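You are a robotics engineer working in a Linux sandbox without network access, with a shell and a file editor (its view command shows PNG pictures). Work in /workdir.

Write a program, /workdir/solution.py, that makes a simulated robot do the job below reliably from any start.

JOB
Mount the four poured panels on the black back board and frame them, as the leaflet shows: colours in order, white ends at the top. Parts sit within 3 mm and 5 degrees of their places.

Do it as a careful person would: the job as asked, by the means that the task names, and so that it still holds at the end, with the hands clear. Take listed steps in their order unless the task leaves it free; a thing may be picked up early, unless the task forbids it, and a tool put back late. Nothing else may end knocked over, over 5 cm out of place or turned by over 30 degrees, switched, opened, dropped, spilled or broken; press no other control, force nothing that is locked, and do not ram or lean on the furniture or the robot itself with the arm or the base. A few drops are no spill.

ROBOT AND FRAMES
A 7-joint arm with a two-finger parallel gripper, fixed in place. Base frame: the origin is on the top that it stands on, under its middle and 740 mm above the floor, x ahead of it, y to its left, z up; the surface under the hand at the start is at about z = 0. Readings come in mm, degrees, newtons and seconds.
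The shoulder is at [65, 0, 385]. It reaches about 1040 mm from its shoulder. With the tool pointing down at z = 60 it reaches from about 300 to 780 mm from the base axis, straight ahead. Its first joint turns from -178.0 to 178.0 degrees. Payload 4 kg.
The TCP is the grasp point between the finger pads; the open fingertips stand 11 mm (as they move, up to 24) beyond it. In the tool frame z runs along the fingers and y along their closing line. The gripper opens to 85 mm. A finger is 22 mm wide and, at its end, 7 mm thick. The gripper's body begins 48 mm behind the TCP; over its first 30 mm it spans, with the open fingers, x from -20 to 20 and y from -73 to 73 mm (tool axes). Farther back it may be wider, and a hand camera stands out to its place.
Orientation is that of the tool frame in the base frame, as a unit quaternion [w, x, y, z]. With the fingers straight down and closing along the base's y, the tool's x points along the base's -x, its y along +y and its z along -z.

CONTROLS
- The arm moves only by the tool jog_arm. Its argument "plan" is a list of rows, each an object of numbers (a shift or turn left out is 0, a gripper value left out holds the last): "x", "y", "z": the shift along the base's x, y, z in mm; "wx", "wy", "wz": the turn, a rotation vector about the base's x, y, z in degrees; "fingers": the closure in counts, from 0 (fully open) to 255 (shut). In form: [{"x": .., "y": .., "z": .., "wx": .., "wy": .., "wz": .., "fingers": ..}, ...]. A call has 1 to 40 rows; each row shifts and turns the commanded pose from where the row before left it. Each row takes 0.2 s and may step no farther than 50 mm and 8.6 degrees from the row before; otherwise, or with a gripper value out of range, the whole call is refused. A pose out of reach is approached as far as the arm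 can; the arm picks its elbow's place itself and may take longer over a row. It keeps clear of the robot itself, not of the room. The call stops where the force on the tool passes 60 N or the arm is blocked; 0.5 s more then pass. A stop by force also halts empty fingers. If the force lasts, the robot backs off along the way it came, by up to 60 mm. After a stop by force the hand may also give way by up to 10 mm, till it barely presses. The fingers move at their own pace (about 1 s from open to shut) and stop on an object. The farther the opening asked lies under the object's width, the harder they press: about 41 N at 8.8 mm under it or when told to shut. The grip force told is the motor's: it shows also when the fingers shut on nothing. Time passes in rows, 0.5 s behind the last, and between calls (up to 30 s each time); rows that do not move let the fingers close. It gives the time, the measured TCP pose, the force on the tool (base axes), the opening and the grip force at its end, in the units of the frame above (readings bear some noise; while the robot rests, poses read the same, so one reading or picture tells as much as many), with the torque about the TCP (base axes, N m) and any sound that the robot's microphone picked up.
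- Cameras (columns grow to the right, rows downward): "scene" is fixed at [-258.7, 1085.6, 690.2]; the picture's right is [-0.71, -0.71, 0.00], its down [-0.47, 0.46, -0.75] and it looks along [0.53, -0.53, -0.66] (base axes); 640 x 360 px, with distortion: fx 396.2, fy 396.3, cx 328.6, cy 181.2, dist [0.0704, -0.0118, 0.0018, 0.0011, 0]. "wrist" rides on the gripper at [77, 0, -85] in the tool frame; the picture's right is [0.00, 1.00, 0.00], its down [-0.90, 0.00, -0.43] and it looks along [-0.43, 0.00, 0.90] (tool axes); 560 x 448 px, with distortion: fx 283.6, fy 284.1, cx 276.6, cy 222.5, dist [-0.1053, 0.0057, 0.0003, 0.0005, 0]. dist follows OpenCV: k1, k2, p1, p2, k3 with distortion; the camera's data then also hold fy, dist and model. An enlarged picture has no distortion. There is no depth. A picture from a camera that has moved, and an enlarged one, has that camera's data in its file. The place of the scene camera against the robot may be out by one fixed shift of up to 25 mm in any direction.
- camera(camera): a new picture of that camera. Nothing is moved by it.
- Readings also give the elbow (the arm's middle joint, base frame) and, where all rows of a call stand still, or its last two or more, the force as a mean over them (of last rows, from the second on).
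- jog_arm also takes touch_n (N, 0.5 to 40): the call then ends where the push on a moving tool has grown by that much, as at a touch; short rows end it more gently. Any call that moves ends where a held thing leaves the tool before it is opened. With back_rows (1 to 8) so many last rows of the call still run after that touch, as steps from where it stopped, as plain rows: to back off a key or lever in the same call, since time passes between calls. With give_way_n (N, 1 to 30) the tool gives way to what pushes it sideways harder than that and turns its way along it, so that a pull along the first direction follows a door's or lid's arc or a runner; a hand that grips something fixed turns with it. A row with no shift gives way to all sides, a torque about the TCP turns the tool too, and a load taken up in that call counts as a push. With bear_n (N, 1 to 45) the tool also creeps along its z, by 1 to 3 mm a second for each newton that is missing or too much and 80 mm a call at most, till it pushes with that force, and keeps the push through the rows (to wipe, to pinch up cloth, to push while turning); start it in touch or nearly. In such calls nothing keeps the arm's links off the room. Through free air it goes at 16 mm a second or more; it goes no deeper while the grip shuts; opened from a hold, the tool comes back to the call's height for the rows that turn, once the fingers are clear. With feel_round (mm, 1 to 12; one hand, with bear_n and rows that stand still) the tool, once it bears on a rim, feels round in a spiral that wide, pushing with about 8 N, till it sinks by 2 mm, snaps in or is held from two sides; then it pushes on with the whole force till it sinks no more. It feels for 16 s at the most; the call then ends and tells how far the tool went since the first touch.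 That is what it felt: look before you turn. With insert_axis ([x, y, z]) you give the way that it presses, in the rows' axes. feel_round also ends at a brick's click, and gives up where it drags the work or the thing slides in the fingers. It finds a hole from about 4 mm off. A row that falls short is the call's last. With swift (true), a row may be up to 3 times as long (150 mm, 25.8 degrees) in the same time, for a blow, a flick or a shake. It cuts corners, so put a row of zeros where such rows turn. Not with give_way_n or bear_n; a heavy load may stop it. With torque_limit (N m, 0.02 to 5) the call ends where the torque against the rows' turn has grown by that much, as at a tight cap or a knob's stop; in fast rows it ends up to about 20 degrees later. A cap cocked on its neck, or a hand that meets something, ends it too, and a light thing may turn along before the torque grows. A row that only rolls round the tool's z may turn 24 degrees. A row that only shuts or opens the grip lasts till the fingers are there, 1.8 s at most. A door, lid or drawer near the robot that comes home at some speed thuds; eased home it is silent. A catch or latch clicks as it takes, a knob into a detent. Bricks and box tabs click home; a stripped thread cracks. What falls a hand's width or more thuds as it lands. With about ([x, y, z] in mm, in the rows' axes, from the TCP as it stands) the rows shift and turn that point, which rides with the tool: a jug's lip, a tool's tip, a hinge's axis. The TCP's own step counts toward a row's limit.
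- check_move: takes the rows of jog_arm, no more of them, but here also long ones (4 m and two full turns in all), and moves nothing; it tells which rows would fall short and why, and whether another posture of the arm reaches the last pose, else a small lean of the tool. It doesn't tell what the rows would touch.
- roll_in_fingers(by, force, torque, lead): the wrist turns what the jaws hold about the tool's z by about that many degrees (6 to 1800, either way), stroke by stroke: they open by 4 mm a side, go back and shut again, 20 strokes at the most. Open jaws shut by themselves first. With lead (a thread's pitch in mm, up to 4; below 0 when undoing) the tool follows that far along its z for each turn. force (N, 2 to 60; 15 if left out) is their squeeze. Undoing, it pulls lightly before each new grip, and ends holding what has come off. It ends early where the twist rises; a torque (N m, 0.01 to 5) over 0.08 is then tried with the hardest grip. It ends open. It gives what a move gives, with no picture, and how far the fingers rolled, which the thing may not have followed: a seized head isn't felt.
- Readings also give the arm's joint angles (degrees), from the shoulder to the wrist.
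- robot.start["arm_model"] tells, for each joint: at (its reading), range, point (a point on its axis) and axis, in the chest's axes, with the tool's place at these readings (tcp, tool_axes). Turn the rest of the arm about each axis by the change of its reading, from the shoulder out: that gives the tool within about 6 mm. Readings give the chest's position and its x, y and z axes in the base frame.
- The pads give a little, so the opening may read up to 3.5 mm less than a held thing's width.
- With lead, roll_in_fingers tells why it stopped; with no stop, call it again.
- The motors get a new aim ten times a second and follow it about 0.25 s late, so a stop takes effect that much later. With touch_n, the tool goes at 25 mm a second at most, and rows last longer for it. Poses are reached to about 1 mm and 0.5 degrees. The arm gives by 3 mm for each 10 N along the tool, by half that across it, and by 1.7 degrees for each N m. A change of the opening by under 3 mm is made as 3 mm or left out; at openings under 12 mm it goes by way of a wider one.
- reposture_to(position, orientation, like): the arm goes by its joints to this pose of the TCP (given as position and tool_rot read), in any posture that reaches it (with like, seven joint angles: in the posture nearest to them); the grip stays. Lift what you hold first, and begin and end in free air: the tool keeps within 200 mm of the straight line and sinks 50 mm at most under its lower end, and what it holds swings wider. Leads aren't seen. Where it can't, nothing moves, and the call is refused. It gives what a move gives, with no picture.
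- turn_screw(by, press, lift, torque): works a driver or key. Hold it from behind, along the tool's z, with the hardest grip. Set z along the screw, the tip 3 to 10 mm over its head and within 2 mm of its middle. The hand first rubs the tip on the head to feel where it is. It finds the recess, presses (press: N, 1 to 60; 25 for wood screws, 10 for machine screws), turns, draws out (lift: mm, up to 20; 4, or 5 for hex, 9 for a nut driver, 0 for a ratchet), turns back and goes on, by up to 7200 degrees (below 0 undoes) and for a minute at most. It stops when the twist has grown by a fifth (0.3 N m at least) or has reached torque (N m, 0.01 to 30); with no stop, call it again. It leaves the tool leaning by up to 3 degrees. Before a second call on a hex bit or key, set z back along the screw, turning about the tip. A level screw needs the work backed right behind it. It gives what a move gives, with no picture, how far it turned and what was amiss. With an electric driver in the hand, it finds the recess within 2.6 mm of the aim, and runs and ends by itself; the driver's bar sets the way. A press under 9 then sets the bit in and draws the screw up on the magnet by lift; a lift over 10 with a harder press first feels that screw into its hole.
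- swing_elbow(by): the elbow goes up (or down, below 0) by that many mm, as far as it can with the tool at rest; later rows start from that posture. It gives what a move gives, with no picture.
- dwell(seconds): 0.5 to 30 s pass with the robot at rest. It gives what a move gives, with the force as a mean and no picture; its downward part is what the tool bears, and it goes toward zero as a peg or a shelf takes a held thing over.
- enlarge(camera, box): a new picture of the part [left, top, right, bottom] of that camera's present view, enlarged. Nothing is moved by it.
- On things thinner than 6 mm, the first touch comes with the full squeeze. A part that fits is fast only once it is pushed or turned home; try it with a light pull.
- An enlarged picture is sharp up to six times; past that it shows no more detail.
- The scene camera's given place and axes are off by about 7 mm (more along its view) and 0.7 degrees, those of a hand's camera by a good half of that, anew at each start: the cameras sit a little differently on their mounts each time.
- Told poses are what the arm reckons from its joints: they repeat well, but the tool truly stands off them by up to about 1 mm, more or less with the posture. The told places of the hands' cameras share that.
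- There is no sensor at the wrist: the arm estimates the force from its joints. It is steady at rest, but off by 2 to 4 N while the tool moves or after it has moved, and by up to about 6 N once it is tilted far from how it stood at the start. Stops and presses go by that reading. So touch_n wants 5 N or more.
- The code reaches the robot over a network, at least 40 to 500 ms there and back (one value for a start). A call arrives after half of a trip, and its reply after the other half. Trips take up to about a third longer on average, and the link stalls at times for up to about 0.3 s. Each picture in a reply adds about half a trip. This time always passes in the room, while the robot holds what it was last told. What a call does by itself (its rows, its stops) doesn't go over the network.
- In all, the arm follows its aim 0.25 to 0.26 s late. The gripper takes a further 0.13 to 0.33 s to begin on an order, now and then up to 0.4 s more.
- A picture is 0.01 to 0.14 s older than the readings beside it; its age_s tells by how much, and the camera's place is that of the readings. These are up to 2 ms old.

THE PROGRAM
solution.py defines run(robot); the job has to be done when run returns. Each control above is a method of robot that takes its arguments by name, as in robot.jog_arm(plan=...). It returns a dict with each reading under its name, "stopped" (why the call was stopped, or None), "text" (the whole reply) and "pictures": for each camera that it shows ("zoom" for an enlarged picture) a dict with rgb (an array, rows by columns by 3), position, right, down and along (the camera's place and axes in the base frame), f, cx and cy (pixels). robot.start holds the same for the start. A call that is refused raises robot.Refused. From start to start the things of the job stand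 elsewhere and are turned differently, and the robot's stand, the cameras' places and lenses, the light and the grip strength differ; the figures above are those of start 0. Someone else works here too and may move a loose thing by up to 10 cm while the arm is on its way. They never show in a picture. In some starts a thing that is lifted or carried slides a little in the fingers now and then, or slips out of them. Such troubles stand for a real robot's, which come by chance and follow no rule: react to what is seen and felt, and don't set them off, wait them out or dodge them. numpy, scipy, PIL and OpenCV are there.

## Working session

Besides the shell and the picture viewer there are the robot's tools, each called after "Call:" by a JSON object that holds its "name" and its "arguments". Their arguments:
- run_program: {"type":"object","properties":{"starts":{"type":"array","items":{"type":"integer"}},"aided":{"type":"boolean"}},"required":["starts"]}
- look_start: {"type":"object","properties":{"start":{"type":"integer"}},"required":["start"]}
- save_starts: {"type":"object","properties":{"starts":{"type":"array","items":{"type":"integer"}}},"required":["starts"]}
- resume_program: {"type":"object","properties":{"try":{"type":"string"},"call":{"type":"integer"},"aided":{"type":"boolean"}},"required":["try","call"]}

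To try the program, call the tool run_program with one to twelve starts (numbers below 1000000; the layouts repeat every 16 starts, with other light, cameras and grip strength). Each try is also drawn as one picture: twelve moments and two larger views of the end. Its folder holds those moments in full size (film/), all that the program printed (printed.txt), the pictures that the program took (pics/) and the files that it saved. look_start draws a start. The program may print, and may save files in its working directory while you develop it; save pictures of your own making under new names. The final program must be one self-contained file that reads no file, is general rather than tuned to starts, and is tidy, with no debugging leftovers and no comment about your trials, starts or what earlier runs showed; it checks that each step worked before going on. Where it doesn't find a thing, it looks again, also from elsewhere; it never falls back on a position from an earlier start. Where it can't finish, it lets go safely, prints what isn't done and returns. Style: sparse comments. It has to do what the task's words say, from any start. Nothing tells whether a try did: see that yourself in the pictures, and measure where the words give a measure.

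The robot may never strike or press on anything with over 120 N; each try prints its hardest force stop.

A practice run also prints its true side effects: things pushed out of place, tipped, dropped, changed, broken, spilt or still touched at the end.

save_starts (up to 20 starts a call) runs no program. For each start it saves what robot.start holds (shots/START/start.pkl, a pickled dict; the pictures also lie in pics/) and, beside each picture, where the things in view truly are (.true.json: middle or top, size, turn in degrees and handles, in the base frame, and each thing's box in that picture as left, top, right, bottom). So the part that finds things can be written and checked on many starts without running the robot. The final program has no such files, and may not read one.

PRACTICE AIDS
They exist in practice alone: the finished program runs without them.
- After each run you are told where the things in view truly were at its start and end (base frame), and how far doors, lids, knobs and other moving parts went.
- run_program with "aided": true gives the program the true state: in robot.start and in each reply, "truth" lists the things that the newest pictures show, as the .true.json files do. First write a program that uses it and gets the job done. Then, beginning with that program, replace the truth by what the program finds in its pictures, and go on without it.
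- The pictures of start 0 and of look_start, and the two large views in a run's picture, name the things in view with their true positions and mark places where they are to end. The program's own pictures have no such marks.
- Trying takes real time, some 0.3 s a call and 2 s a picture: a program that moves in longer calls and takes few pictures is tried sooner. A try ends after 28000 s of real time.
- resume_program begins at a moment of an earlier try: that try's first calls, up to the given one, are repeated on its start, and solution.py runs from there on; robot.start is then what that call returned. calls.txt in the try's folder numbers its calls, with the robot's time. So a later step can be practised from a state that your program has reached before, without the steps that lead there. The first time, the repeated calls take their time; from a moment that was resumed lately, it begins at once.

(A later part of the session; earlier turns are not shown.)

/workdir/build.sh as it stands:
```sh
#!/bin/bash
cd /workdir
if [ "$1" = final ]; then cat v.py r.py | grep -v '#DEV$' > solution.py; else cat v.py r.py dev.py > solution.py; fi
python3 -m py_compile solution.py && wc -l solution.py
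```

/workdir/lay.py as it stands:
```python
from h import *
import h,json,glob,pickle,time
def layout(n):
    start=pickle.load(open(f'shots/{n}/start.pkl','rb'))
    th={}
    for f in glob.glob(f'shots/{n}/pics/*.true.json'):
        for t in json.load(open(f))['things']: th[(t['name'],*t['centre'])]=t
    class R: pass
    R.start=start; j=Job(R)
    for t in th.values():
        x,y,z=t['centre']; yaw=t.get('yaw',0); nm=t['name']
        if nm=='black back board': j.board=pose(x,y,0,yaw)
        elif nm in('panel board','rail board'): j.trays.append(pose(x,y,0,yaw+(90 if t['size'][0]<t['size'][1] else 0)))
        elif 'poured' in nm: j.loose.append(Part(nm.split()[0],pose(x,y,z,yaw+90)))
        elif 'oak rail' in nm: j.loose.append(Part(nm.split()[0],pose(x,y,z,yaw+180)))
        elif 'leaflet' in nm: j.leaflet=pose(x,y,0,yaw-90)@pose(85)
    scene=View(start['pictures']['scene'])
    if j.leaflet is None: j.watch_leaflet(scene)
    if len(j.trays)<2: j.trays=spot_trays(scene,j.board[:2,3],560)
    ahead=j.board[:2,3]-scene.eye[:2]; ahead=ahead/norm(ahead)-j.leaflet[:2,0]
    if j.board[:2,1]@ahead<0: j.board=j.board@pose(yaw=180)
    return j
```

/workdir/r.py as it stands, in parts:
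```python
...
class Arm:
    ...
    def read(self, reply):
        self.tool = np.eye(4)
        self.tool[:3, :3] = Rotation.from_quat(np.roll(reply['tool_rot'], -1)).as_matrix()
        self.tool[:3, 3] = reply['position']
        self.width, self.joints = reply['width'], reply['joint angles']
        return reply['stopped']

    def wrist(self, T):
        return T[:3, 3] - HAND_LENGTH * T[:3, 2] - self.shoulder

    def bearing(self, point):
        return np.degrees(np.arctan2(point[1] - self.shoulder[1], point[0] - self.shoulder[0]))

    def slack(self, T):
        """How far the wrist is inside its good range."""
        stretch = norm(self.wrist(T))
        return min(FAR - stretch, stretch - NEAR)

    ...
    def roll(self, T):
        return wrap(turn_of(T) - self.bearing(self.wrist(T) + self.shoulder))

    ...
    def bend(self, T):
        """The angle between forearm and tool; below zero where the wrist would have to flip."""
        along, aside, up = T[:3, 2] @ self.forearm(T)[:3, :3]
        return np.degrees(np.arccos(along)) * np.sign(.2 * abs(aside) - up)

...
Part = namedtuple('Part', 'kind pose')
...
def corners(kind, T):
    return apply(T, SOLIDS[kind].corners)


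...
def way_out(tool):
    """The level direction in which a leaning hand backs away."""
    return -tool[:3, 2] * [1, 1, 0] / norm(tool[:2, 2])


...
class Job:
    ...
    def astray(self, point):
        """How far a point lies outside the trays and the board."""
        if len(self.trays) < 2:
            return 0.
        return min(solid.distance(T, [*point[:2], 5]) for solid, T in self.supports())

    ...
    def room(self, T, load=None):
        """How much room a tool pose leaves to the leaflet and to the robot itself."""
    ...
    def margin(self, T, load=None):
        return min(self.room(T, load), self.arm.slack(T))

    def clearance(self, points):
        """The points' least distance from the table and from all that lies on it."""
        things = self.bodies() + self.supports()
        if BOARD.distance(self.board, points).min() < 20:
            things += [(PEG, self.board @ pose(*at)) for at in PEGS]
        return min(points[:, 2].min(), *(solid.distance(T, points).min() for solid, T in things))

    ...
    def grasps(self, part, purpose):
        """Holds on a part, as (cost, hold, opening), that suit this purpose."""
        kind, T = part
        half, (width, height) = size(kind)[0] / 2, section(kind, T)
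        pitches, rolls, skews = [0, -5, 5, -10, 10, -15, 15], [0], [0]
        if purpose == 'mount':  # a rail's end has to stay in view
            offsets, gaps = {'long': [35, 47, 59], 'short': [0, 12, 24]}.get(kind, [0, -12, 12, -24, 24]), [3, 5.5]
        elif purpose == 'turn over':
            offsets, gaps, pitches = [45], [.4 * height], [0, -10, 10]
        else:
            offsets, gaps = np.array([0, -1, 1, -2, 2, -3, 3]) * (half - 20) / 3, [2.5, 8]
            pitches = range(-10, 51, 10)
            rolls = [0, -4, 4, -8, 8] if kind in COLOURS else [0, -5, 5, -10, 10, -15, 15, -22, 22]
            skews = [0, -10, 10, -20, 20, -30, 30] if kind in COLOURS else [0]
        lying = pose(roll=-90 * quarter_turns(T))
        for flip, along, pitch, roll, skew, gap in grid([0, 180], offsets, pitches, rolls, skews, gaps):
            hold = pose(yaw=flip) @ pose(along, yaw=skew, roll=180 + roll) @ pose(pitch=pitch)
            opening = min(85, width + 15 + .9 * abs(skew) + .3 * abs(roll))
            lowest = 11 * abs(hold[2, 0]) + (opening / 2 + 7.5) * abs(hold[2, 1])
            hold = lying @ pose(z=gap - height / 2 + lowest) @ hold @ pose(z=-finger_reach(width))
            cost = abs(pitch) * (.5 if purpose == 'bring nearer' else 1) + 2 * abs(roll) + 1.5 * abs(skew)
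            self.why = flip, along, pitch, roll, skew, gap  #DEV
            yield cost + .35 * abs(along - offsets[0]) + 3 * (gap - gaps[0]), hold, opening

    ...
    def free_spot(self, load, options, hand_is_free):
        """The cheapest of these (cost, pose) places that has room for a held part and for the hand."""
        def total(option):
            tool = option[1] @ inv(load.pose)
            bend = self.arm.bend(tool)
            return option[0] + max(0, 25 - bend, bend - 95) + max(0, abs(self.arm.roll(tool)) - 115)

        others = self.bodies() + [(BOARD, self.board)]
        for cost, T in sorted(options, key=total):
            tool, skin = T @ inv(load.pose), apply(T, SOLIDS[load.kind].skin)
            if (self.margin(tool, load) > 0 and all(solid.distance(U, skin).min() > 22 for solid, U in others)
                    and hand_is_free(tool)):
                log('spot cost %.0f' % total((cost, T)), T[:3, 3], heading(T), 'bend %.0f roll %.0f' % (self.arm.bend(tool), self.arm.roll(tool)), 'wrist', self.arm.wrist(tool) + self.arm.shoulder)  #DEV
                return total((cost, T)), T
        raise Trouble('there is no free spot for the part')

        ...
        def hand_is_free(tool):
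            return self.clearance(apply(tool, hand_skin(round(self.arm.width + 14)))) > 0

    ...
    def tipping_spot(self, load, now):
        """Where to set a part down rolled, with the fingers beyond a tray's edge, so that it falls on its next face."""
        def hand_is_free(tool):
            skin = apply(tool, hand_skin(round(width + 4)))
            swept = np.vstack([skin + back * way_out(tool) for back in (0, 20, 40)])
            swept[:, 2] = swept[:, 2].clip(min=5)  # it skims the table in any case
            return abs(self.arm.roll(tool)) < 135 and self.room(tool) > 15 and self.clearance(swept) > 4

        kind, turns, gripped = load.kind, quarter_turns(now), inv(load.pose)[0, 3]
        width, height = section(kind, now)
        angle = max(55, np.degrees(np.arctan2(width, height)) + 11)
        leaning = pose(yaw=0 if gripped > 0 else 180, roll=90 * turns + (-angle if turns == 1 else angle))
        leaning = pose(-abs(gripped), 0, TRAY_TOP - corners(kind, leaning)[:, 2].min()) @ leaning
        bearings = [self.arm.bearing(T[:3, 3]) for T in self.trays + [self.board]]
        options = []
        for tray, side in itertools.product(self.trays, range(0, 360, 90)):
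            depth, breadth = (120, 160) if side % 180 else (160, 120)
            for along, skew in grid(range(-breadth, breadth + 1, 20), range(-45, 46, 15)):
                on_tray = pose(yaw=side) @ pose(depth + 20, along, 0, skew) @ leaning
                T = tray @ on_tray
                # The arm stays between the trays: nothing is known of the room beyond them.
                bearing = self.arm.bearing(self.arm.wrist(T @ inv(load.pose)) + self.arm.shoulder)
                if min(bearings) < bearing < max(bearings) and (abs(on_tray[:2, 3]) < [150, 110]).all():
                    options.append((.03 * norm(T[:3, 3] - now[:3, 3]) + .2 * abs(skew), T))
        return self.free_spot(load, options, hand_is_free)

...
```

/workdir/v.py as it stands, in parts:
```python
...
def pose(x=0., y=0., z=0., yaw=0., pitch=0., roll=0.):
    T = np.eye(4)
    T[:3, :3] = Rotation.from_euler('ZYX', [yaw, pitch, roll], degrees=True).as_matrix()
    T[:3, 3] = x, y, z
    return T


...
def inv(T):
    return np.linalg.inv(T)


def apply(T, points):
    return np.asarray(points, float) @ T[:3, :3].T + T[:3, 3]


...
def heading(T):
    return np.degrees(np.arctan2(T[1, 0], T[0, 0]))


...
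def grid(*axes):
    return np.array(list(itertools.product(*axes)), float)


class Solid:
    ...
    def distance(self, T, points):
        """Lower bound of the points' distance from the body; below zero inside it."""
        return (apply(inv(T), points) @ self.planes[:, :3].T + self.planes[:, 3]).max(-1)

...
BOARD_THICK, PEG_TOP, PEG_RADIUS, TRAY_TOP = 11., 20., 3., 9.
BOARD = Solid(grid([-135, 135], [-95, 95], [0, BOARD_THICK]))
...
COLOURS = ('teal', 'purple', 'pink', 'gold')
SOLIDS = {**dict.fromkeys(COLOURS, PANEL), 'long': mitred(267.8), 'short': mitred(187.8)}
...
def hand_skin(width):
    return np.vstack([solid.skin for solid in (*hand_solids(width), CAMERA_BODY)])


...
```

```bash
cd /workdir && cat > t.py <<'E'
from lay import *
import h,os,collections
h._LOG=open(os.devnull,'w')
for n in (0,6,1,13,5):
    j=layout(n); j.loose=[]
    print(n,'board',j.board[:2,3],round(heading(j.board)),'trays',[(T[:2,3].round(),round(heading(T))) for T in j.trays],'leaflet',j.leaflet[:2,3].round(),round(heading(j.leaflet)),'bearings',[round(j.arm.bearing(T[:3,3])) for T in j.trays+[j.board]])
    kind='long'; T0=j.board@pose(0,0,19,0,0,90)
    for cost,hold,opening in j.grasps(Part(kind,T0),'turn over'):
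      if cost<1:
        load=Part(kind,inv(hold)); gripped=hold[0,3]; angle=65
        leaning = pose(yaw=0 if gripped > 0 else 180, roll=90-angle)
        leaning = pose(-abs(gripped), 0, TRAY_TOP - corners(kind, leaning)[:, 2].min()) @ leaning
        bs=[j.arm.bearing(T[:3,3]) for T in j.trays]; rows=[]
        for tray, side in itertools.product(j.trays, range(0, 360, 90)):
            depth, breadth = (120, 160) if side % 180 else (160, 120)
            for along, skew in grid(range(-breadth, breadth + 1, 20), range(-45, 46, 15)):
                on=pose(yaw=side) @ pose(depth + 20, along, 0, skew) @ leaning; T=tray@on; tool=T@hold
                if not (abs(on[:2,3])<[150,110]).all() or j.margin(tool,load)<-10: continue
                skin=apply(tool,hand_skin(26)); sw=np.vstack([skin+b*way_out(tool) for b in (0,20,40)]); sw[:,2]=sw[:,2].clip(min=5)
                if j.clearance(sw)<4 or BOARD.distance(j.board,apply(T,SOLIDS[kind].skin)).min()<22: continue
                w=j.arm.wrist(tool)+j.arm.shoulder; b=j.arm.bearing(w)
                out=max(0,min(bs)-b,b-max(bs)); bend=j.arm.bend(tool); roll=j.arm.roll(tool)
                rows.append((out*3+max(0,abs(roll)-125)+max(0,25-bend,bend-95)+max(0,15-j.room(tool))*2,T[:2,3].round(),round(heading(T)),'out %d bend %d roll %d room %d slack %d astray %d'%(out,bend,roll,j.room(tool),j.arm.slack(tool),j.astray(w))))
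        for row in sorted(rows,key=first)[:2]: print('    %d'%gripped,'%d'%row[0],*row[1:])
E
python3 t.py
```

```text
0 board [287. 504.] -82 trays [(array([570., 498.]), 102), (array([ 27., 484.]), 90)] leaflet [411. 257.] 82 bearings [44, 94, 66]
    45 104 [-70. 625.] 120 out 34 bend 80 roll -8 room 307 slack 7 astray 260
    45 113 [-81. 612.] 135 out 37 bend 67 roll 3 room 323 slack 83 astray 232
    -45 75 [-70. 336.] 15 out 18 bend 115 roll 82 room 240 slack 2 astray 97
    -45 97 [-74. 347.] 30 out 25 bend 117 roll 91 room 279 slack -1 astray 170
6 board [492. 202.] -148 trays [(array([666.,  -1.]), 48), (array([283., 397.]), 51)] leaflet [415. -42.] 56 bearings [0, 61, 25]
    45 0 [733. 121.] 33 out 0 bend 78 roll -3 room 286 slack -9 astray 66
    45 0 [718. 135.] 33 out 0 bend 79 roll -4 room 288 slack -5 astray 61
    -45 67 [115. 342.] -24 out 17 bend 111 roll 78 room 251 slack 15 astray 97
    -45 70 [127. 358.] -24 out 16 bend 116 roll 78 room 249 slack -1 astray 97
1 board [305. 527.] 178 trays [(array([630., 537.]), 90), (array([ 55., 522.]), 90)] leaflet [432. 293.] 92 bearings [43, 91, 65]
    45 0 [522. 674.] 105 out 0 bend 52 roll 28 room 204 slack 8 astray 13
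    45 103 [-42. 663.] 120 out 34 bend 79 roll -4 room 300 slack -5 astray 260
    -45 118 [-53. 394.] 45 out 31 bend 119 roll 103 room 265 slack -9 astray 232
    -45 120 [-43. 381.] 60 out 37 bend 103 roll 111 room 247 slack 38 astray 260
13 board [309. 471.] -83 trays [(array([627., 514.]), 87), (array([ 65., 496.]), 96)] leaflet [421. 256.] 97 bearings [42, 89, 62]
    45 0 [526. 656.] 102 out 0 bend 54 roll 26 room 255 slack 8 astray 41
    45 39 [ 51. 357.] -99 out 0 bend 62 roll -142 room 3 slack 171 astray 73
    -45 78 [-15. 338.] 21 out 21 bend 110 roll 90 room 214 slack 21 astray 97
    -45 82 [-17. 358.] 21 out 20 bend 115 roll 90 room 214 slack 3 astray 97
5 board [474. 213.] 178 trays [(array([484., -72.]), 0), (array([483., 514.]), 3)] leaflet [281. 315.] 3 bearings [-10, 51, 27]
    45 0 [619. -12.] 0 out 0 bend 93 roll -25 room 220 slack -2 astray 52
    45 63 [ 336. -169.] -105 out 17 bend 104 roll -77 room 234 slack 38 astray 97
    -45 0 [625. 413.] 168 out 0 bend 57 roll -23 room 266 slack 103 astray 4
    -45 0 [623. 421.] -177 out 0 bend 66 roll -8 room 264 slack 29 astray 74
```

```bash
cd /workdir && python3 - <<'E'
r=open('r.py').read()
def sub(s,a,b):
    assert s.count(a)==1,(s.count(a),a); return s.replace(a,b)
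r=sub(r,"offsets, gaps, pitches = [45], [.4 * height], [0, -10, 10]","offsets, gaps, pitches = np.arange(45, half - 20, 26), [.4 * height], [0, -20, 20]")
r=sub(r,'''            for along, skew in grid(range(-breadth, breadth + 1, 20), range(-45, 46, 15)):
                on_tray = pose(yaw=side) @ pose(depth + 20, along, 0, skew) @ leaning
''','''            for beyond, along, skew in grid([12, 20], range(-breadth, breadth + 1, 20), range(-72, 73, 12)):
                on_tray = pose(yaw=side) @ pose(depth + beyond, along, 0, skew) @ leaning
''')
r=sub(r,"(abs(on_tray[:2, 3]) < [150, 110]).all()","(abs(on_tray[:2, 3]) < [144, 104]).all()")
r=sub(r,'''            if (self.margin(tool, load) > 0 and all(solid.distance(U, skin).min() > 22 for solid, U in others)
                    and hand_is_free(tool)):''','''            if (self.margin(tool, load) > 0 and all(solid.distance(U, skin).min() > 22 for solid, U in others)
                    and hand_is_free(tool)):''')
open('r.py','w').write(r)
E
./build.sh; cat > t.py <<'E'
from lay import *
import h,os
h._LOG=open(os.devnull,'w')
for n in (0,6,1,13,5,10):
    j=layout(n); rails=[p for p in j.loose if p.kind not in COLOURS]
    s='%2d'%n
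    for kind in ('long','short'):
      for keep in (0,1):
        j.loose=[p for p in rails if p.kind=='short'][:2 if kind=='long' else 1]+([p for p in rails if p.kind=='long'][:1] if kind=='long' else []) if keep else []
        T=j.board@pose(0,0,19,0,0,90); res=[]
        for cost,hold,opening in j.grasps(Part(kind,T),'turn over'):
            try: res.append('%d@%d,%d'%(cost+j.tipping_spot(Part(kind,inv(hold)),T)[0],hold[0,3],j.why[2]))
            except Trouble: pass
        s+=' '+' '.join(sorted(res,key=lambda t:int(t.split('@')[0]))[:3])+' |'
    print(s,flush=True)
E
time python3 t.py
```

```text
1600 solution.py
 0 33@36,20 42@62,20 50@88,20 |  | 33@36,20 42@62,20 | 33@36,20 42@62,20 |
 6 8@45,0 17@71,0 25@97,0 | 35@-36,20 38@-62,20 47@-88,20 | 8@45,0 17@71,0 31@36,20 | 8@45,0 17@71,0 31@36,20 |
 1 28@36,20 36@62,20 39@97,0 |  | 28@36,20 36@62,20 48@79,-20 | 28@36,20 36@62,20 48@79,-20 |
13 28@36,20 37@62,20 40@97,0 |  | 28@36,20 37@62,20 48@79,-20 | 28@36,20 37@62,20 48@79,-20 |
 5 7@-45,0 16@-71,0 25@-97,0 | 7@-45,0 16@-71,0 25@-97,0 | 7@-45,0 16@-71,0 32@-36,20 | 7@-45,0 16@-71,0 32@-36,20 |
10 7@-45,0 16@-71,0 24@-97,0 | 7@-45,0 16@-71,0 24@-97,0 | 7@-45,0 16@-71,0 31@-36,20 | 7@-45,0 16@-71,0 31@-36,20 |
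real	2m30.161s
user	2m29.095s
sys	0m0.879s
```

```bash
cd /workdir; ls; wc -l v.py r.py dev.py dev_tip.py solution.py; cat build.sh; cat sm.sh
```

```text
__pycache__
ba.py
ba4.pkl
build.sh
cal.pkl
dev.py
dev_tip.py
dr.py
e1.py
e2.py
e3.py
e4.py
e5.py
e6.py
h.py
lay.py
lib0.py
m_scene.png
m_wrist.png
o1.txt
o2.txt
parts.pkl
pics
r.py
r_v1.py
r_v2.py
r_v3a.py
replay.py
runs
shots
sm.sh
solution.py
st.py
start0
t.py
t1.png
t2.png
t2.py
tab.py
tab2.py
tv1.py
tv2.py
tv3.py
tv4.py
tv5.py
tv6.py
tv7.py
tv8.py
tv9.py
v.py
v_v1.py
v_v2.py
v_v3a.py
   684 v.py
   879 r.py
    37 dev.py
    34 dev_tip.py
  1600 solution.py
  3234 total
#!/bin/bash
cd /workdir
if [ "$1" = final ]; then cat v.py r.py | grep -v '#DEV$' > solution.py; else cat v.py r.py dev.py > solution.py; fi
python3 -m py_compile solution.py && wc -l solution.py
#!/bin/bash
# summary of runs: sm.sh 011
for d in runs/$1_*; do echo "== $d $(grep -c '^   #' $d/log.txt) calls; pushes $(grep -c '^push' $d/log.txt); sights $(grep -c '^miss' $d/log.txt); insp $(grep '^inspect' $d/log.txt | tail -8 | sed 's/.*error \([0-9.]*\).*/\1/' | tr '\n' ' ')"; awk '/^=====/{k=$2} /^TROUBLE|^grasp False|^set_down|Error|out of reach|heard|^roll_over|^push.*height ([4-9]|1[0-9])\./{print "   " k ": " substr($0,1,'${2:-130}')}' $d/log.txt | head -${3:-14}; done
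```

```bash
cd /workdir; cat r.py | sed -n 1,520p
```

```text
# ---------------------------------------------------------------- moving the arm

UPPER_ARM, FOREARM, HAND_LENGTH = 421., 314., 309.5
FOREARM_BALLS = grid(np.linspace(-FOREARM, -70, 4), [0], [0], [55])
NEAR, FAR = 275., 703.  # distances from shoulder to wrist at which the arm tracks well


class Trouble(Exception):
    """A step did not work; the part in question has to be looked for anew."""


def tool_pose(position, turn, lean=(0., 0.)):
    return twist(np.r_[position, lean, 0]) @ pose(yaw=turn, roll=180)


def turn_of(T):
    """The heading that the tool's x would have with its lean taken out."""
    return np.degrees(np.arctan2(T[1, 0] + T[0, 1], T[0, 0] - T[1, 1]))


def difference(A, B):
    """Shift and turn from pose A to pose B, in the base axes."""
    return np.r_[B[:3, 3] - A[:3, 3], untwist(B @ inv(A))[3:]]


class Arm:
    def __init__(self, robot):
        self.robot = robot
        joints = robot.start['arm_model']['point']
        self.shoulder = np.add(robot.start['chest position'], [*joints[0][:2], joints[1][2]])
        self.read(robot.start)

    def read(self, reply):
        self.tool = np.eye(4)
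        self.tool[:3, :3] = Rotation.from_quat(np.roll(reply['tool_rot'], -1)).as_matrix()
        self.tool[:3, 3] = reply['position']
        self.width, self.joints = reply['width'], reply['joint angles']
        return reply['stopped']

    def wrist(self, T):
        return T[:3, 3] - HAND_LENGTH * T[:3, 2] - self.shoulder

    def bearing(self, point):
        return np.degrees(np.arctan2(point[1] - self.shoulder[1], point[0] - self.shoulder[0]))

    def slack(self, T):
        """How far the wrist is inside its good range."""
        stretch = norm(self.wrist(T))
        return min(FAR - stretch, stretch - NEAR)

    def drawn_in(self, T, limit):
        """The pose moved level toward the robot until the wrist is no farther than this from the shoulder."""
        wrist = self.wrist(T)
        allowed = np.sqrt(max(limit ** 2 - wrist[2] ** 2, 1))
        return shifted(T, wrist * [-1, -1, 0] * max(0, 1 - allowed / norm(wrist[:2])))

    def roll(self, T):
        return wrap(turn_of(T) - self.bearing(self.wrist(T) + self.shoulder))

    def forearm(self, T):
        """A pose at the wrist with its x along the forearm, for the elbow up."""
        w = self.wrist(T)
        stretch, at = norm(w), w + self.shoulder
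        corner = np.arccos(np.clip((stretch ** 2 + FOREARM ** 2 - UPPER_ARM ** 2) / (2 * stretch * FOREARM), -1, 1))
        return pose(*at, self.bearing(at), np.degrees(corner - np.arcsin(w[2] / stretch)))

    def bend(self, T):
        """The angle between forearm and tool; below zero where the wrist would have to flip."""
        along, aside, up = T[:3, 2] @ self.forearm(T)[:3, :3]
        return np.degrees(np.arccos(along)) * np.sign(.2 * abs(aside) - up)

    def path(self, goal, step, bulge=np.zeros(3), window=(0., 1.)):
        """Poses on the way to a goal; the wrist takes the way round that keeps it off its end stops."""
        start = self.tool
        wound = self.joints[6] + wrap(self.roll(start) - self.joints[6])
        yaw = self.roll(goal) - wound
        yaw += wrap(turn_of(goal) - turn_of(start) - yaw)
        rest = untwist(inv(start) @ pose(yaw=-yaw) @ goal)[3:]
        shift = goal[:3, 3] - start[:3, 3]
        count = int(max((norm(shift) + 2 * norm(bulge)) / step, (abs(yaw) / np.ptp(window) + norm(rest)) / 8)) + 1
        limit = max(FAR, norm(self.wrist(start)), norm(self.wrist(goal)))
        poses = []
        for s in np.arange(1, count + 1) / count:
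            T = pose(yaw=yaw * ramp(s, *window)) @ start @ twist(np.r_[0, 0, 0, rest * s])
            T[:3, 3] = start[:3, 3] + shift * s + bulge * min(1, 1.6 * np.sin(np.pi * s))
            poses.append(self.drawn_in(T, limit))
        return poses

    def jog(self, rows, **options):
        """Run rows; tell whether a touch ended them."""
        for start in range(0, len(rows), 40):
            stopped = self.read(self.robot.jog_arm(plan=rows[start:start + 40], **options))
            if stopped and 'touch_n' in options and 'as much as was asked' in stopped:
                return True
            if stopped:
                raise Trouble(stopped)
        return False

    def follow(self, poses, step, **options):
        rows = []
        for A, B in zip([self.tool, *poses], poses):
            d = difference(A, B)
            count = int(max(norm(d[:3]) / min(49, 1.5 * step), norm(d[3:]) / 8.5)) + 1
            rows += [dict(zip(('x', 'y', 'z', 'wx', 'wy', 'wz'), map(float, d / count)))] * count
        return self.jog(rows + [{}], **options)

    def glide(self, goal, step=25., **options):
        return self.follow(self.path(goal, step), step, **options)

    def lift(self, by, step=20.):
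        self.glide(shifted(self.tool, (0, 0, by)), step)

    def open_to(self, width):
        self.jog([{'fingers': int(np.clip(round((85.2 - width) / .335), 0, 255))}])


# ---------------------------------------------------------------- the job

Part = namedtuple('Part', 'kind pose')
Grasp = namedtuple('Grasp', 'hold opening purpose')  # `hold` is the tool's pose on the part

# In the leaflet's order. The board's y points to the top of the picture.
SLOTS = [Part(kind, pose(x, 0, BOARD_THICK + 8, 90)) for kind, x in zip(COLOURS, (-84, -28, 28, 84))]
SLOTS += [Part('long', pose(yaw=yaw) @ pose(0, 87, BOARD_THICK + 11)) for yaw in (0, 180)]
SLOTS += [Part('short', pose(yaw=yaw) @ pose(0, 127, BOARD_THICK + 11)) for yaw in (90, -90)]
PEG_LENGTH = PEG_TOP - BOARD_THICK
HOVER = PEG_LENGTH + 6.5  # clears the pegs even if the part has sunk in the fingers


def corners(kind, T):
    return apply(T, SOLIDS[kind].corners)


def overlap(a, b):
    return min(SOLIDS[p.kind].distance(p.pose, q.pose[:3, 3]) for p, q in ((a, b), (b, a))) < 1


def seated(kind, T, place):
    """Whether a part's holes are down over the pegs of this place."""
    miss = holes(kind, T) - holes(kind, place)
    return norm(miss[:, :2]).max() < 4.5 and miss[:, 2].max() < 4


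def way_out(tool):
    """The level direction in which a leaning hand backs away."""
    return -tool[:3, 2] * [1, 1, 0] / norm(tool[:2, 2])


def pad_axis(grip):
    """Which of a held part's axes runs from pad to pad."""
    return 1 + np.argmax(abs(grip[1, 1:3]))


def squared(grip, width):
    """The grip once the pads have turned and centred the part."""
    across = grip[:3, pad_axis(grip)]
    axis = np.cross(across, [0, np.sign(across[1]), 0])
    pads = pose(z=finger_reach(width) - 6)
    T = pads @ twist(np.r_[0, 0, 0, np.degrees(axis / np.sinc(np.arcsin(norm(axis)) / np.pi))]) @ inv(pads) @ grip
    return shifted(T, (0, -T[1, 3], 0))


def locate_board(view, centre, radius, cell=4., rise=.01):
    """The pose of the board-like thing whose outline fits best, or None."""
    fits = [fit(solid_model(BOARD, outline_only=True), guess, [view], [20, 20, rise, .01, .01, 10], (8, 5, 3, 2, 1))
            for guess in spot_board(view, centre, radius, cell) if norm(guess[:2, 3]) > 280]
    T, evidence = best_fit(fits) if fits else (None, None)
    log('locate_board', [(U[:2, 3], round(heading(U)), round(share(e), 2)) for U, e in fits][:2])  #DEV
    return level(T) if share(evidence) > .5 else None


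def board_grey(view, board):
    points = apply(board, grid(range(-110, 111, 10), range(-70, 71, 10), [BOARD_THICK]))
    points = points[view.sees(points)]
    return tuple(view.grey + np.median(view.tones(points)[1:], axis=1)) if len(points) else view.grey


class Job:
    def __init__(self, robot):
        self.robot, self.arm = robot, Arm(robot)
        self.optics = {camera: (np.eye(4), (0., 0.)) for camera in ('scene', 'wrist')}  # mount and colour cast
        self.board, self.trays = None, []
        self.leaflet, self.leaflet_score = None, 0.
        self.loose = []  # poses in the base frame
        self.mounted = []  # poses on the board
        self.held = None  # pose in the tool frame
        self.sighted = None  # the held part's pose in the wrist camera's frame
        self.failed_grasps = []
        self.last_seen, self.board_lost = None, False

    # ------------------------------------------------------------ pictures

    def view(self, camera='wrist', box=None):
        if box is None:
            picture = self.robot.camera(camera=camera)['pictures'][camera]
        else:
            picture = self.robot.enlarge(camera=camera, box=box)['pictures']['zoom']
        blockers = [(solid, self.arm.tool) for solid in hand_solids(round(self.arm.width))]
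        if camera == 'wrist' and self.leaflet is not None:
            blockers.append((LEAFLET, self.leaflet))
        return View(picture, *self.optics[camera], blockers)

    def look_at(self, point, distance, roll=0., aside=0.):
        """Bring the wrist camera over a point, or as near to that as the reach and the surroundings allow."""
        inward = np.zeros(3)
        if self.leaflet is not None:
            inward = (self.board[:3, 3] + 100 * self.leaflet[:3, 0] - point) * [1, 1, 0]
        options = []
        for back in (0, 50, 100, 160):
            aim = point + inward * back / max(norm(inward), 160)
            bearing = self.arm.bearing(aim)
            for turn, lean, nearer in grid([roll, 0], range(0, 51, 5), [0, 40, 80]):
                T = tool_pose(np.zeros(3), bearing + turn, -lean * pose(yaw=bearing)[:2, 1])
                T[:3, 3] = aim - T[:3, :3] @ (CAMERA + [0, aside, 0] + (distance - nearer) * np.array([-.17, 0, .985]))
                lacking = max(0, -self.margin(T)) + max(0, 100 - T[2, 3]) + max(0, self.astray(T[:3, 3]) - 30) / 3
                options.append((.7 * back + abs(turn - roll) + lean + nearer / 2 + 8 * lacking, T))
        self.travel(min(options, key=first)[1])
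        return self.view()

    # ------------------------------------------------------------ keeping clear

    def on_board(self):
        return [Part(kind, self.board @ place) for kind, place in self.mounted]

    def in_hand(self):
        return Part(self.held.kind, self.arm.tool @ self.held.pose)

    def bodies(self):
        return [(SOLIDS[kind], T) for kind, T in self.on_board() + self.loose]

    def supports(self):
        return [(TRAY, T) for T in self.trays] + [(BOARD, self.board)]

    def astray(self, point):
        """How far a point lies outside the trays and the board."""
        if len(self.trays) < 2:
            return 0.
        return min(solid.distance(T, [*point[:2], 5]) for solid, T in self.supports())

    def is_open_table(self, point):
        """Whether a part can lie here: near the trays or the board, and not under the leaflet."""
        return self.astray(point) < 130 and (self.leaflet is None or LEAFLET.distance(self.leaflet, point) > 12)

    def room(self, T, load=None):
        """How much room a tool pose leaves to the leaflet and to the robot itself."""
        room = [norm(self.arm.wrist(T)) - NEAR]
        if self.leaflet is not None:
            for U, balls in ((T, HAND_BALLS), (self.arm.forearm(T), FOREARM_BALLS)):
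                room.append((LEAFLET.distance(self.leaflet, apply(U, balls[:, :3])) - balls[:, 3]).min() - 18)
            if load:
                room.append(LEAFLET.distance(self.leaflet, corners(load.kind, T @ load.pose)).min() - 25)
        return min(room)

    def margin(self, T, load=None):
        return min(self.room(T, load), self.arm.slack(T))

    def clearance(self, points):
        """The points' least distance from the table and from all that lies on it."""
        things = self.bodies() + self.supports()
        if BOARD.distance(self.board, points).min() < 20:
            things += [(PEG, self.board @ pose(*at)) for at in PEGS]
        return min(points[:, 2].min(), *(solid.distance(T, points).min() for solid, T in things))

    def travel(self, goal):
        """Go to a pose by the shortest way that keeps the hand and its load off the leaflet."""
        step = 28. if self.held else 40.
        away = np.zeros(3) if self.leaflet is None else self.leaflet[:3, 0]
        wanted = min(0, self.room(self.arm.tool, self.held), max(-14, self.room(goal, self.held))) - 8
        detours = sorted(grid([0, 35, 70, 120, 190], [0, 60, 130, 220]), key=lambda d: d @ [1, 3 if self.held else .6])
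        best = None
        for (out, rise), window in itertools.product(detours, ((0, 1), (0, .55), (.45, 1), (.3, .7))):
            poses = self.arm.path(goal, step, out * away + [0, 0, rise], window)
            room = min(self.room(T, self.held) for T in poses)
            if best is None or room > min(best[0] + 3, wanted):
                best = room, poses
                how = out, rise, window  #DEV
            if room > wanted:
                break
        log('travel room %.0f' % best[0], how)  #DEV
        if best[0] < wanted - 8:
            raise Trouble('there is no way past the leaflet')
        self.arm.follow(best[1], step)
        if norm(goal[:3, 3] - self.arm.tool[:3, 3]) > 25:
            raise Trouble('the arm fell short')

    def carrying_height(self):
        return max([PEG_TOP] + [corners(*part)[:, 2].max() for part in self.on_board() + self.loose]) + 10

    def rise(self, height):
        if self.arm.tool[2, 3] < height - 5:
            goal = shifted(self.arm.tool, (0, 0, height - self.arm.tool[2, 3]))
            self.arm.glide(self.arm.drawn_in(goal, FAR + 12), 35.)

    # ------------------------------------------------------------ the board and its surroundings

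    def get_bearings(self):
        """Find the board, calibrate the cameras on it and note where the trays and the leaflet stand."""
        scene = self.view('scene')
        self.rise(310)
        for bearing in (None, 45, 10, 80, -25, 115, -60):
            if bearing is None:
                guess = locate_board(scene, (400, 330), 520, 5.)
            else:
                point = self.arm.shoulder * [1, 1, 0] + 520 * pose(yaw=bearing)[:3, 0]
                guess = locate_board(self.look_at(point, 440), point, 300, rise=10)
                scene = self.view('scene')
            if guess is not None:
                self.board = guess
                self.read_scene(scene)
                if self.calibrate():
                    break
        else:
            raise Trouble('the back board was not found')
        self.read_scene(scene)
        if self.leaflet is None or len(self.trays) < 2:
            self.read_scene(self.view('scene'))
        # The board has no mark: its top is the far side for someone who reads the leaflet.
        ahead = self.board[:2, 3] - scene.eye[:2]
        ahead = ahead / norm(ahead) - (0 if self.leaflet is None else self.leaflet[:2, 0])
        if self.board[:2, 1] @ ahead < 0:
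            self.board = self.board @ pose(yaw=180)
        log('board', self.board[:2, 3], heading(self.board), 'mount', untwist(self.optics['wrist'][0]), 'grey', self.optics['wrist'][1])  #DEV

    def read_scene(self, scene):
        seen = locate_board(scene, self.board[:2, 3], 220, 5.)
        if seen is not None and norm(difference(self.board, self.same_way_up(seen)) * [1, 1, 1, 0, 0, 10]) < 120:
            scene.set_mount(inv(scene.told) @ shifted(scene.pose, self.board[:3, 3] - seen[:3, 3]))
        scene.grey = board_grey(scene, self.board)
        self.optics['scene'] = inv(scene.told) @ scene.pose, scene.grey
        self.leaflet_score = 0.
        self.watch_leaflet(scene)
        self.trays = max(spot_trays(scene, self.board[:2, 3], 560), self.trays, key=len)
        log('trays', [T[:2, 3] for T in self.trays])  #DEV

    def watch_leaflet(self, scene):
        """Keep the clearest sighting of the leaflet, unless it has plainly moved."""
        score, T, stayed = spot_leaflet(scene, self.board, self.leaflet if self.leaflet_score else None)
        log('leaflet %.2f stayed %.2f best %.2f' % (score, stayed, self.leaflet_score), T[:2, 3], heading(T))  #DEV
        if score > max(.13, min(self.leaflet_score, stayed + .06)):
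            self.leaflet, self.leaflet_score = T, score

    def calibrate(self):
        """Work out the wrist camera's true mount from views of the board; tell whether they agree."""
        side = np.sign(self.arm.joints[6]) or 1
        self.optics['wrist'] = np.eye(4), (0., 0.)
        views, fits, error = [], [], 0.
        for distance, roll, aside in ((380, 100, 0), (360, 0, 120), (360, 0, -120), (290, -90, 0), (250, 0, 0)):
            view = self.look_at(self.board[:3, 3], distance, roll * side, aside)
            seen = locate_board(view, self.board[:2, 3], 280, 3., rise=10)
            if seen is None and not views:
                return False
            guesses = [self.board] * bool(views) + ([] if seen is None else [self.same_way_up(seen)])
            view = self.view(box=view.box(np.vstack([apply(T, BOARD.corners) for T in guesses]), 12))
            T, evidence = best_fit(
                fit(board_model(), shifted(guess, (0, 0, z)), [view], [10, 10, 10, 2, 2, 3], (5, 3, 2, 1, .5, .3))
                for guess in guesses for z in (0, -8, 8))
            log('cal view', share(evidence), untwist(inv(self.board) @ T))  #DEV
            if evidence is not None and share(evidence, on_pegs(evidence)) > .5:
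                views.append(view)
                fits.append((T, evidence))
                mount, self.board, error = calibrate(views, fits)
                self.optics['wrist'] = mount, board_grey(view, self.board)
                log('cal error', error, untwist(mount))  #DEV
        return len(views) > 3 and error < .25

    def same_way_up(self, T):
        return T if T[:2, 0] @ self.board[:2, 0] > 0 else T @ pose(yaw=180)

    def fit_board(self, view, guesses=()):
        """The board as this view shows it, near its known pose or one of the guesses."""
        model, leeway = board_model(self.mounted), [4, 4, .5, .1, .1, 2]
        T, evidence = fit(model, self.board, [view], leeway, (2., 1., .5, .3))
        if share(evidence) < .75:
            T, evidence = best_fit([(T, evidence)] + [fit(model, guess, [view], leeway, (6., 4., 2., 1., .5, .3))
                                                      for guess in (self.board, *guesses)])
        log('fit_board', untwist(inv(self.board) @ T), 'share %.2f' % share(evidence))  #DEV
        self.board_lost = share(evidence) < .6
        if self.board_lost:
            raise Trouble('the back board is not where it was')
        self.board = level(T)
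        return T

    def find_board_again(self):
        centre = self.board[:3, 3]
        for distance, roll in ((380, 0), (430, 60), (430, -60)):
            view = self.look_at(centre, distance, roll)
            seen = locate_board(view, centre, 320, 3.)
            guesses = [] if seen is None else [self.same_way_up(seen)]
            for kind, place in self.mounted[:len(COLOURS)]:
                for _, guess in spot_parts(view, kind, centre, 300, count=1):
                    guesses.append(level(identify(kind, guess, [view], thorough=False)[1] @ inv(place)))
            with suppress(Trouble):
                return self.fit_board(view, guesses)
        raise Trouble('the back board was not found again')

    # ------------------------------------------------------------ finding loose parts

    def missing(self, kind):
        return sum(slot.kind == kind for slot in SLOTS) - sum(part.kind == kind for part in self.mounted)

    def take_stock(self, view, centre, wanted=None):
        """Bring the list of loose parts up to date with what a view shows around a point."""
        found = []
        for kind in filter(self.missing, SOLIDS):
            for _, guess in spot_parts(view, kind, centre, 250, count=2 if kind in COLOURS else 5):
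                if kind == wanted or not any(overlap(Part(kind, guess), part) for part in self.on_board()):
                    value, T = identify(kind, guess, [view], thorough=kind == wanted)
                    if T[2, 3] > 0 and self.is_open_table(T[:3, 3]):
                        found.append((value + .1 * (kind == wanted), Part(kind, T)))
        log('stock', [(p.kind, round(v, 2), p.pose[:3, 3].round()) for v, p in found if v > .25])  #DEV
        found = [part for value, part in sorted(found, key=first, reverse=True) if value > .4]
        found += [part for part in self.loose
                  if norm(part.pose[:2, 3] - centre[:2]) > 150 or not view.sees(corners(*part)).all()]
        self.loose = []
        for part in found:
            lacking = sum(other.kind == part.kind for other in self.loose) < self.missing(part.kind)
            if lacking and not any(overlap(part, other) for other in self.loose + self.on_board()):
                self.loose.append(part)

    def survey(self, point, wanted=None):
        point = np.r_[point[:2], 15.]
        view = self.look_at(point, 380)
        self.take_stock(view, point, wanted)
        for i, tray in enumerate(self.trays):
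            if norm(tray[:2, 3] - point[:2]) < 100:
                model = solid_model(TRAY, self.bodies(), outline_only=True)
                T, evidence = best_fit(fit(model, guess, [view], (20, 20, .5, .1, .1, 10), (8, 5, 3, 2, 1))
                                       for guess in [tray] + spot_trays(view, point, 300)[:1])
                log('tray', untwist(inv(tray) @ T), share(evidence))  #DEV
                if share(evidence) > .5:
                    self.trays[i] = level(T)

    def hiding_places(self):
        yield from [] if self.last_seen is None else [self.last_seen]
        yield from sorted((T[:3, 3] for T in self.trays), key=lambda point: norm(point - self.arm.tool[:3, 3]))
        yield self.board[:3, 3]
        for angle in range(0, 360, 45):
            point = self.board[:3, 3] + 300 * pose(yaw=angle)[:3, 0]
            if 300 < norm((point - self.arm.shoulder)[:2]) < 860 and self.is_open_table(point):
                yield point

    def nearest(self, kind, point):
        parts = [part for part in self.loose if part.kind == kind]
        return min(parts, key=lambda part: norm(part.pose[:2, 3] - point[:2]), default=None)

    def forget(self, part):
        self.loose = [other for other in self.loose if other is not part]

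    def examine(self, part):
        """The part as close views show it, with those views; None if it is not there."""
        kind = part.kind
        for distance in (340, 400) if kind == 'long' else (280, 340):
            centre = part.pose[:3, 3]
            view = self.look_at(centre, distance)
            self.take_stock(view, centre)
            seen = self.nearest(kind, centre)
            if seen is not None and norm(seen.pose[:3, 3] - centre) < 120:
                part = seen
                self.forget(seen)
            if view.sees(corners(*part)).all():
                break
        views = [self.view(box=view.box(corners(*part), 14))]
        value, T = identify(kind, part.pose, views, self.bodies())
        log('find', kind, 'grade %.2f' % value, T[:3, 3], 'yaw %.1f slope %.1f' % (heading(T), slope(T)))  #DEV
        if value > .3 and (value < .6 or slope(T) > 1):  # one view does not tell how a fallen part lies
            roll = (heading(T) - self.arm.bearing(T[:3, 3]) + 90) % 180 - 90
            for aside in (-150, 150):
                views.append(self.view(box=self.look_at(T[:3, 3], 270, roll, aside).box(corners(kind, T), 14)))
            value, T = identify(kind, T, views, self.bodies())
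            log('refind', kind, 'grade %.2f' % value, T[:3, 3], 'yaw %.1f slope %.1f' % (heading(T), slope(T)))  #DEV
        if value < .5 or any(overlap(Part(kind, T), other) for other in self.on_board()):
            return None
        if kind == 'long' and any(identify('short', T @ pose(x), views, thorough=False)[0] > value + .1
                                  for x in (-40, 40)):
            return None
        if kind not in COLOURS or quarter_turns(T) % 2:
            T = holes_down(kind, T, views)
        return Part(kind, T), views

    def find(self, kind):
        """A loose part of this kind and close views of it."""
        for place in itertools.chain([None], self.hiding_places()):
            if place is not None:
                self.survey(place, kind)
            for _ in range(2):
                part = self.nearest(kind, self.arm.shoulder)
                if part is not None:
                    self.last_seen = part.pose[:3, 3]
                    self.forget(part)
                    found = self.examine(part)
                    if found:
                        return found
        raise Trouble('the part was not found')

    # ------------------------------------------------------------ picking up

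    def grasps(self, part, purpose):
        """Holds on a part, as (cost, hold, opening), that suit this purpose."""
        kind, T = part
        half, (width, height) = size(kind)[0] / 2, section(kind, T)
        pitches, rolls, skews = [0, -5, 5, -10, 10, -15, 15], [0], [0]
        if purpose == 'mount':  # a rail's end has to stay in view
            offsets, gaps = {'long': [35, 47, 59], 'short': [0, 12, 24]}.get(kind, [0, -12, 12, -24, 24]), [3, 5.5]
        elif purpose == 'turn over':
            offsets, gaps, pitches = np.arange(45, half - 20, 26), [.4 * height], [0, -20, 20]
        else:
            offsets, gaps = np.array([0, -1, 1, -2, 2, -3, 3]) * (half - 20) / 3, [2.5, 8]
            pitches = range(-10, 51, 10)
            rolls = [0, -4, 4, -8, 8] if kind in COLOURS else [0, -5, 5, -10, 10, -15, 15, -22, 22]
            skews = [0, -10, 10, -20, 20, -30, 30] if kind in COLOURS else [0]
        lying = pose(roll=-90 * quarter_turns(T))
        for flip, along, pitch, roll, skew, gap in grid([0, 180], offsets, pitches, rolls, skews, gaps):
            hold = pose(yaw=flip) @ pose(along, yaw=skew, roll=180 + roll) @ pose(pitch=pitch)
            opening = min(85, width + 15 + .9 * abs(skew) + .3 * abs(roll))
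            lowest = 11 * abs(hold[2, 0]) + (opening / 2 + 7.5) * abs(hold[2, 1])
            hold = lying @ pose(z=gap - height / 2 + lowest) @ hold @ pose(z=-finger_reach(width))
            cost = abs(pitch) * (.5 if purpose == 'bring nearer' else 1) + 2 * abs(roll) + 1.5 * abs(skew)
            self.why = flip, along, pitch, roll, skew, gap  #DEV
```

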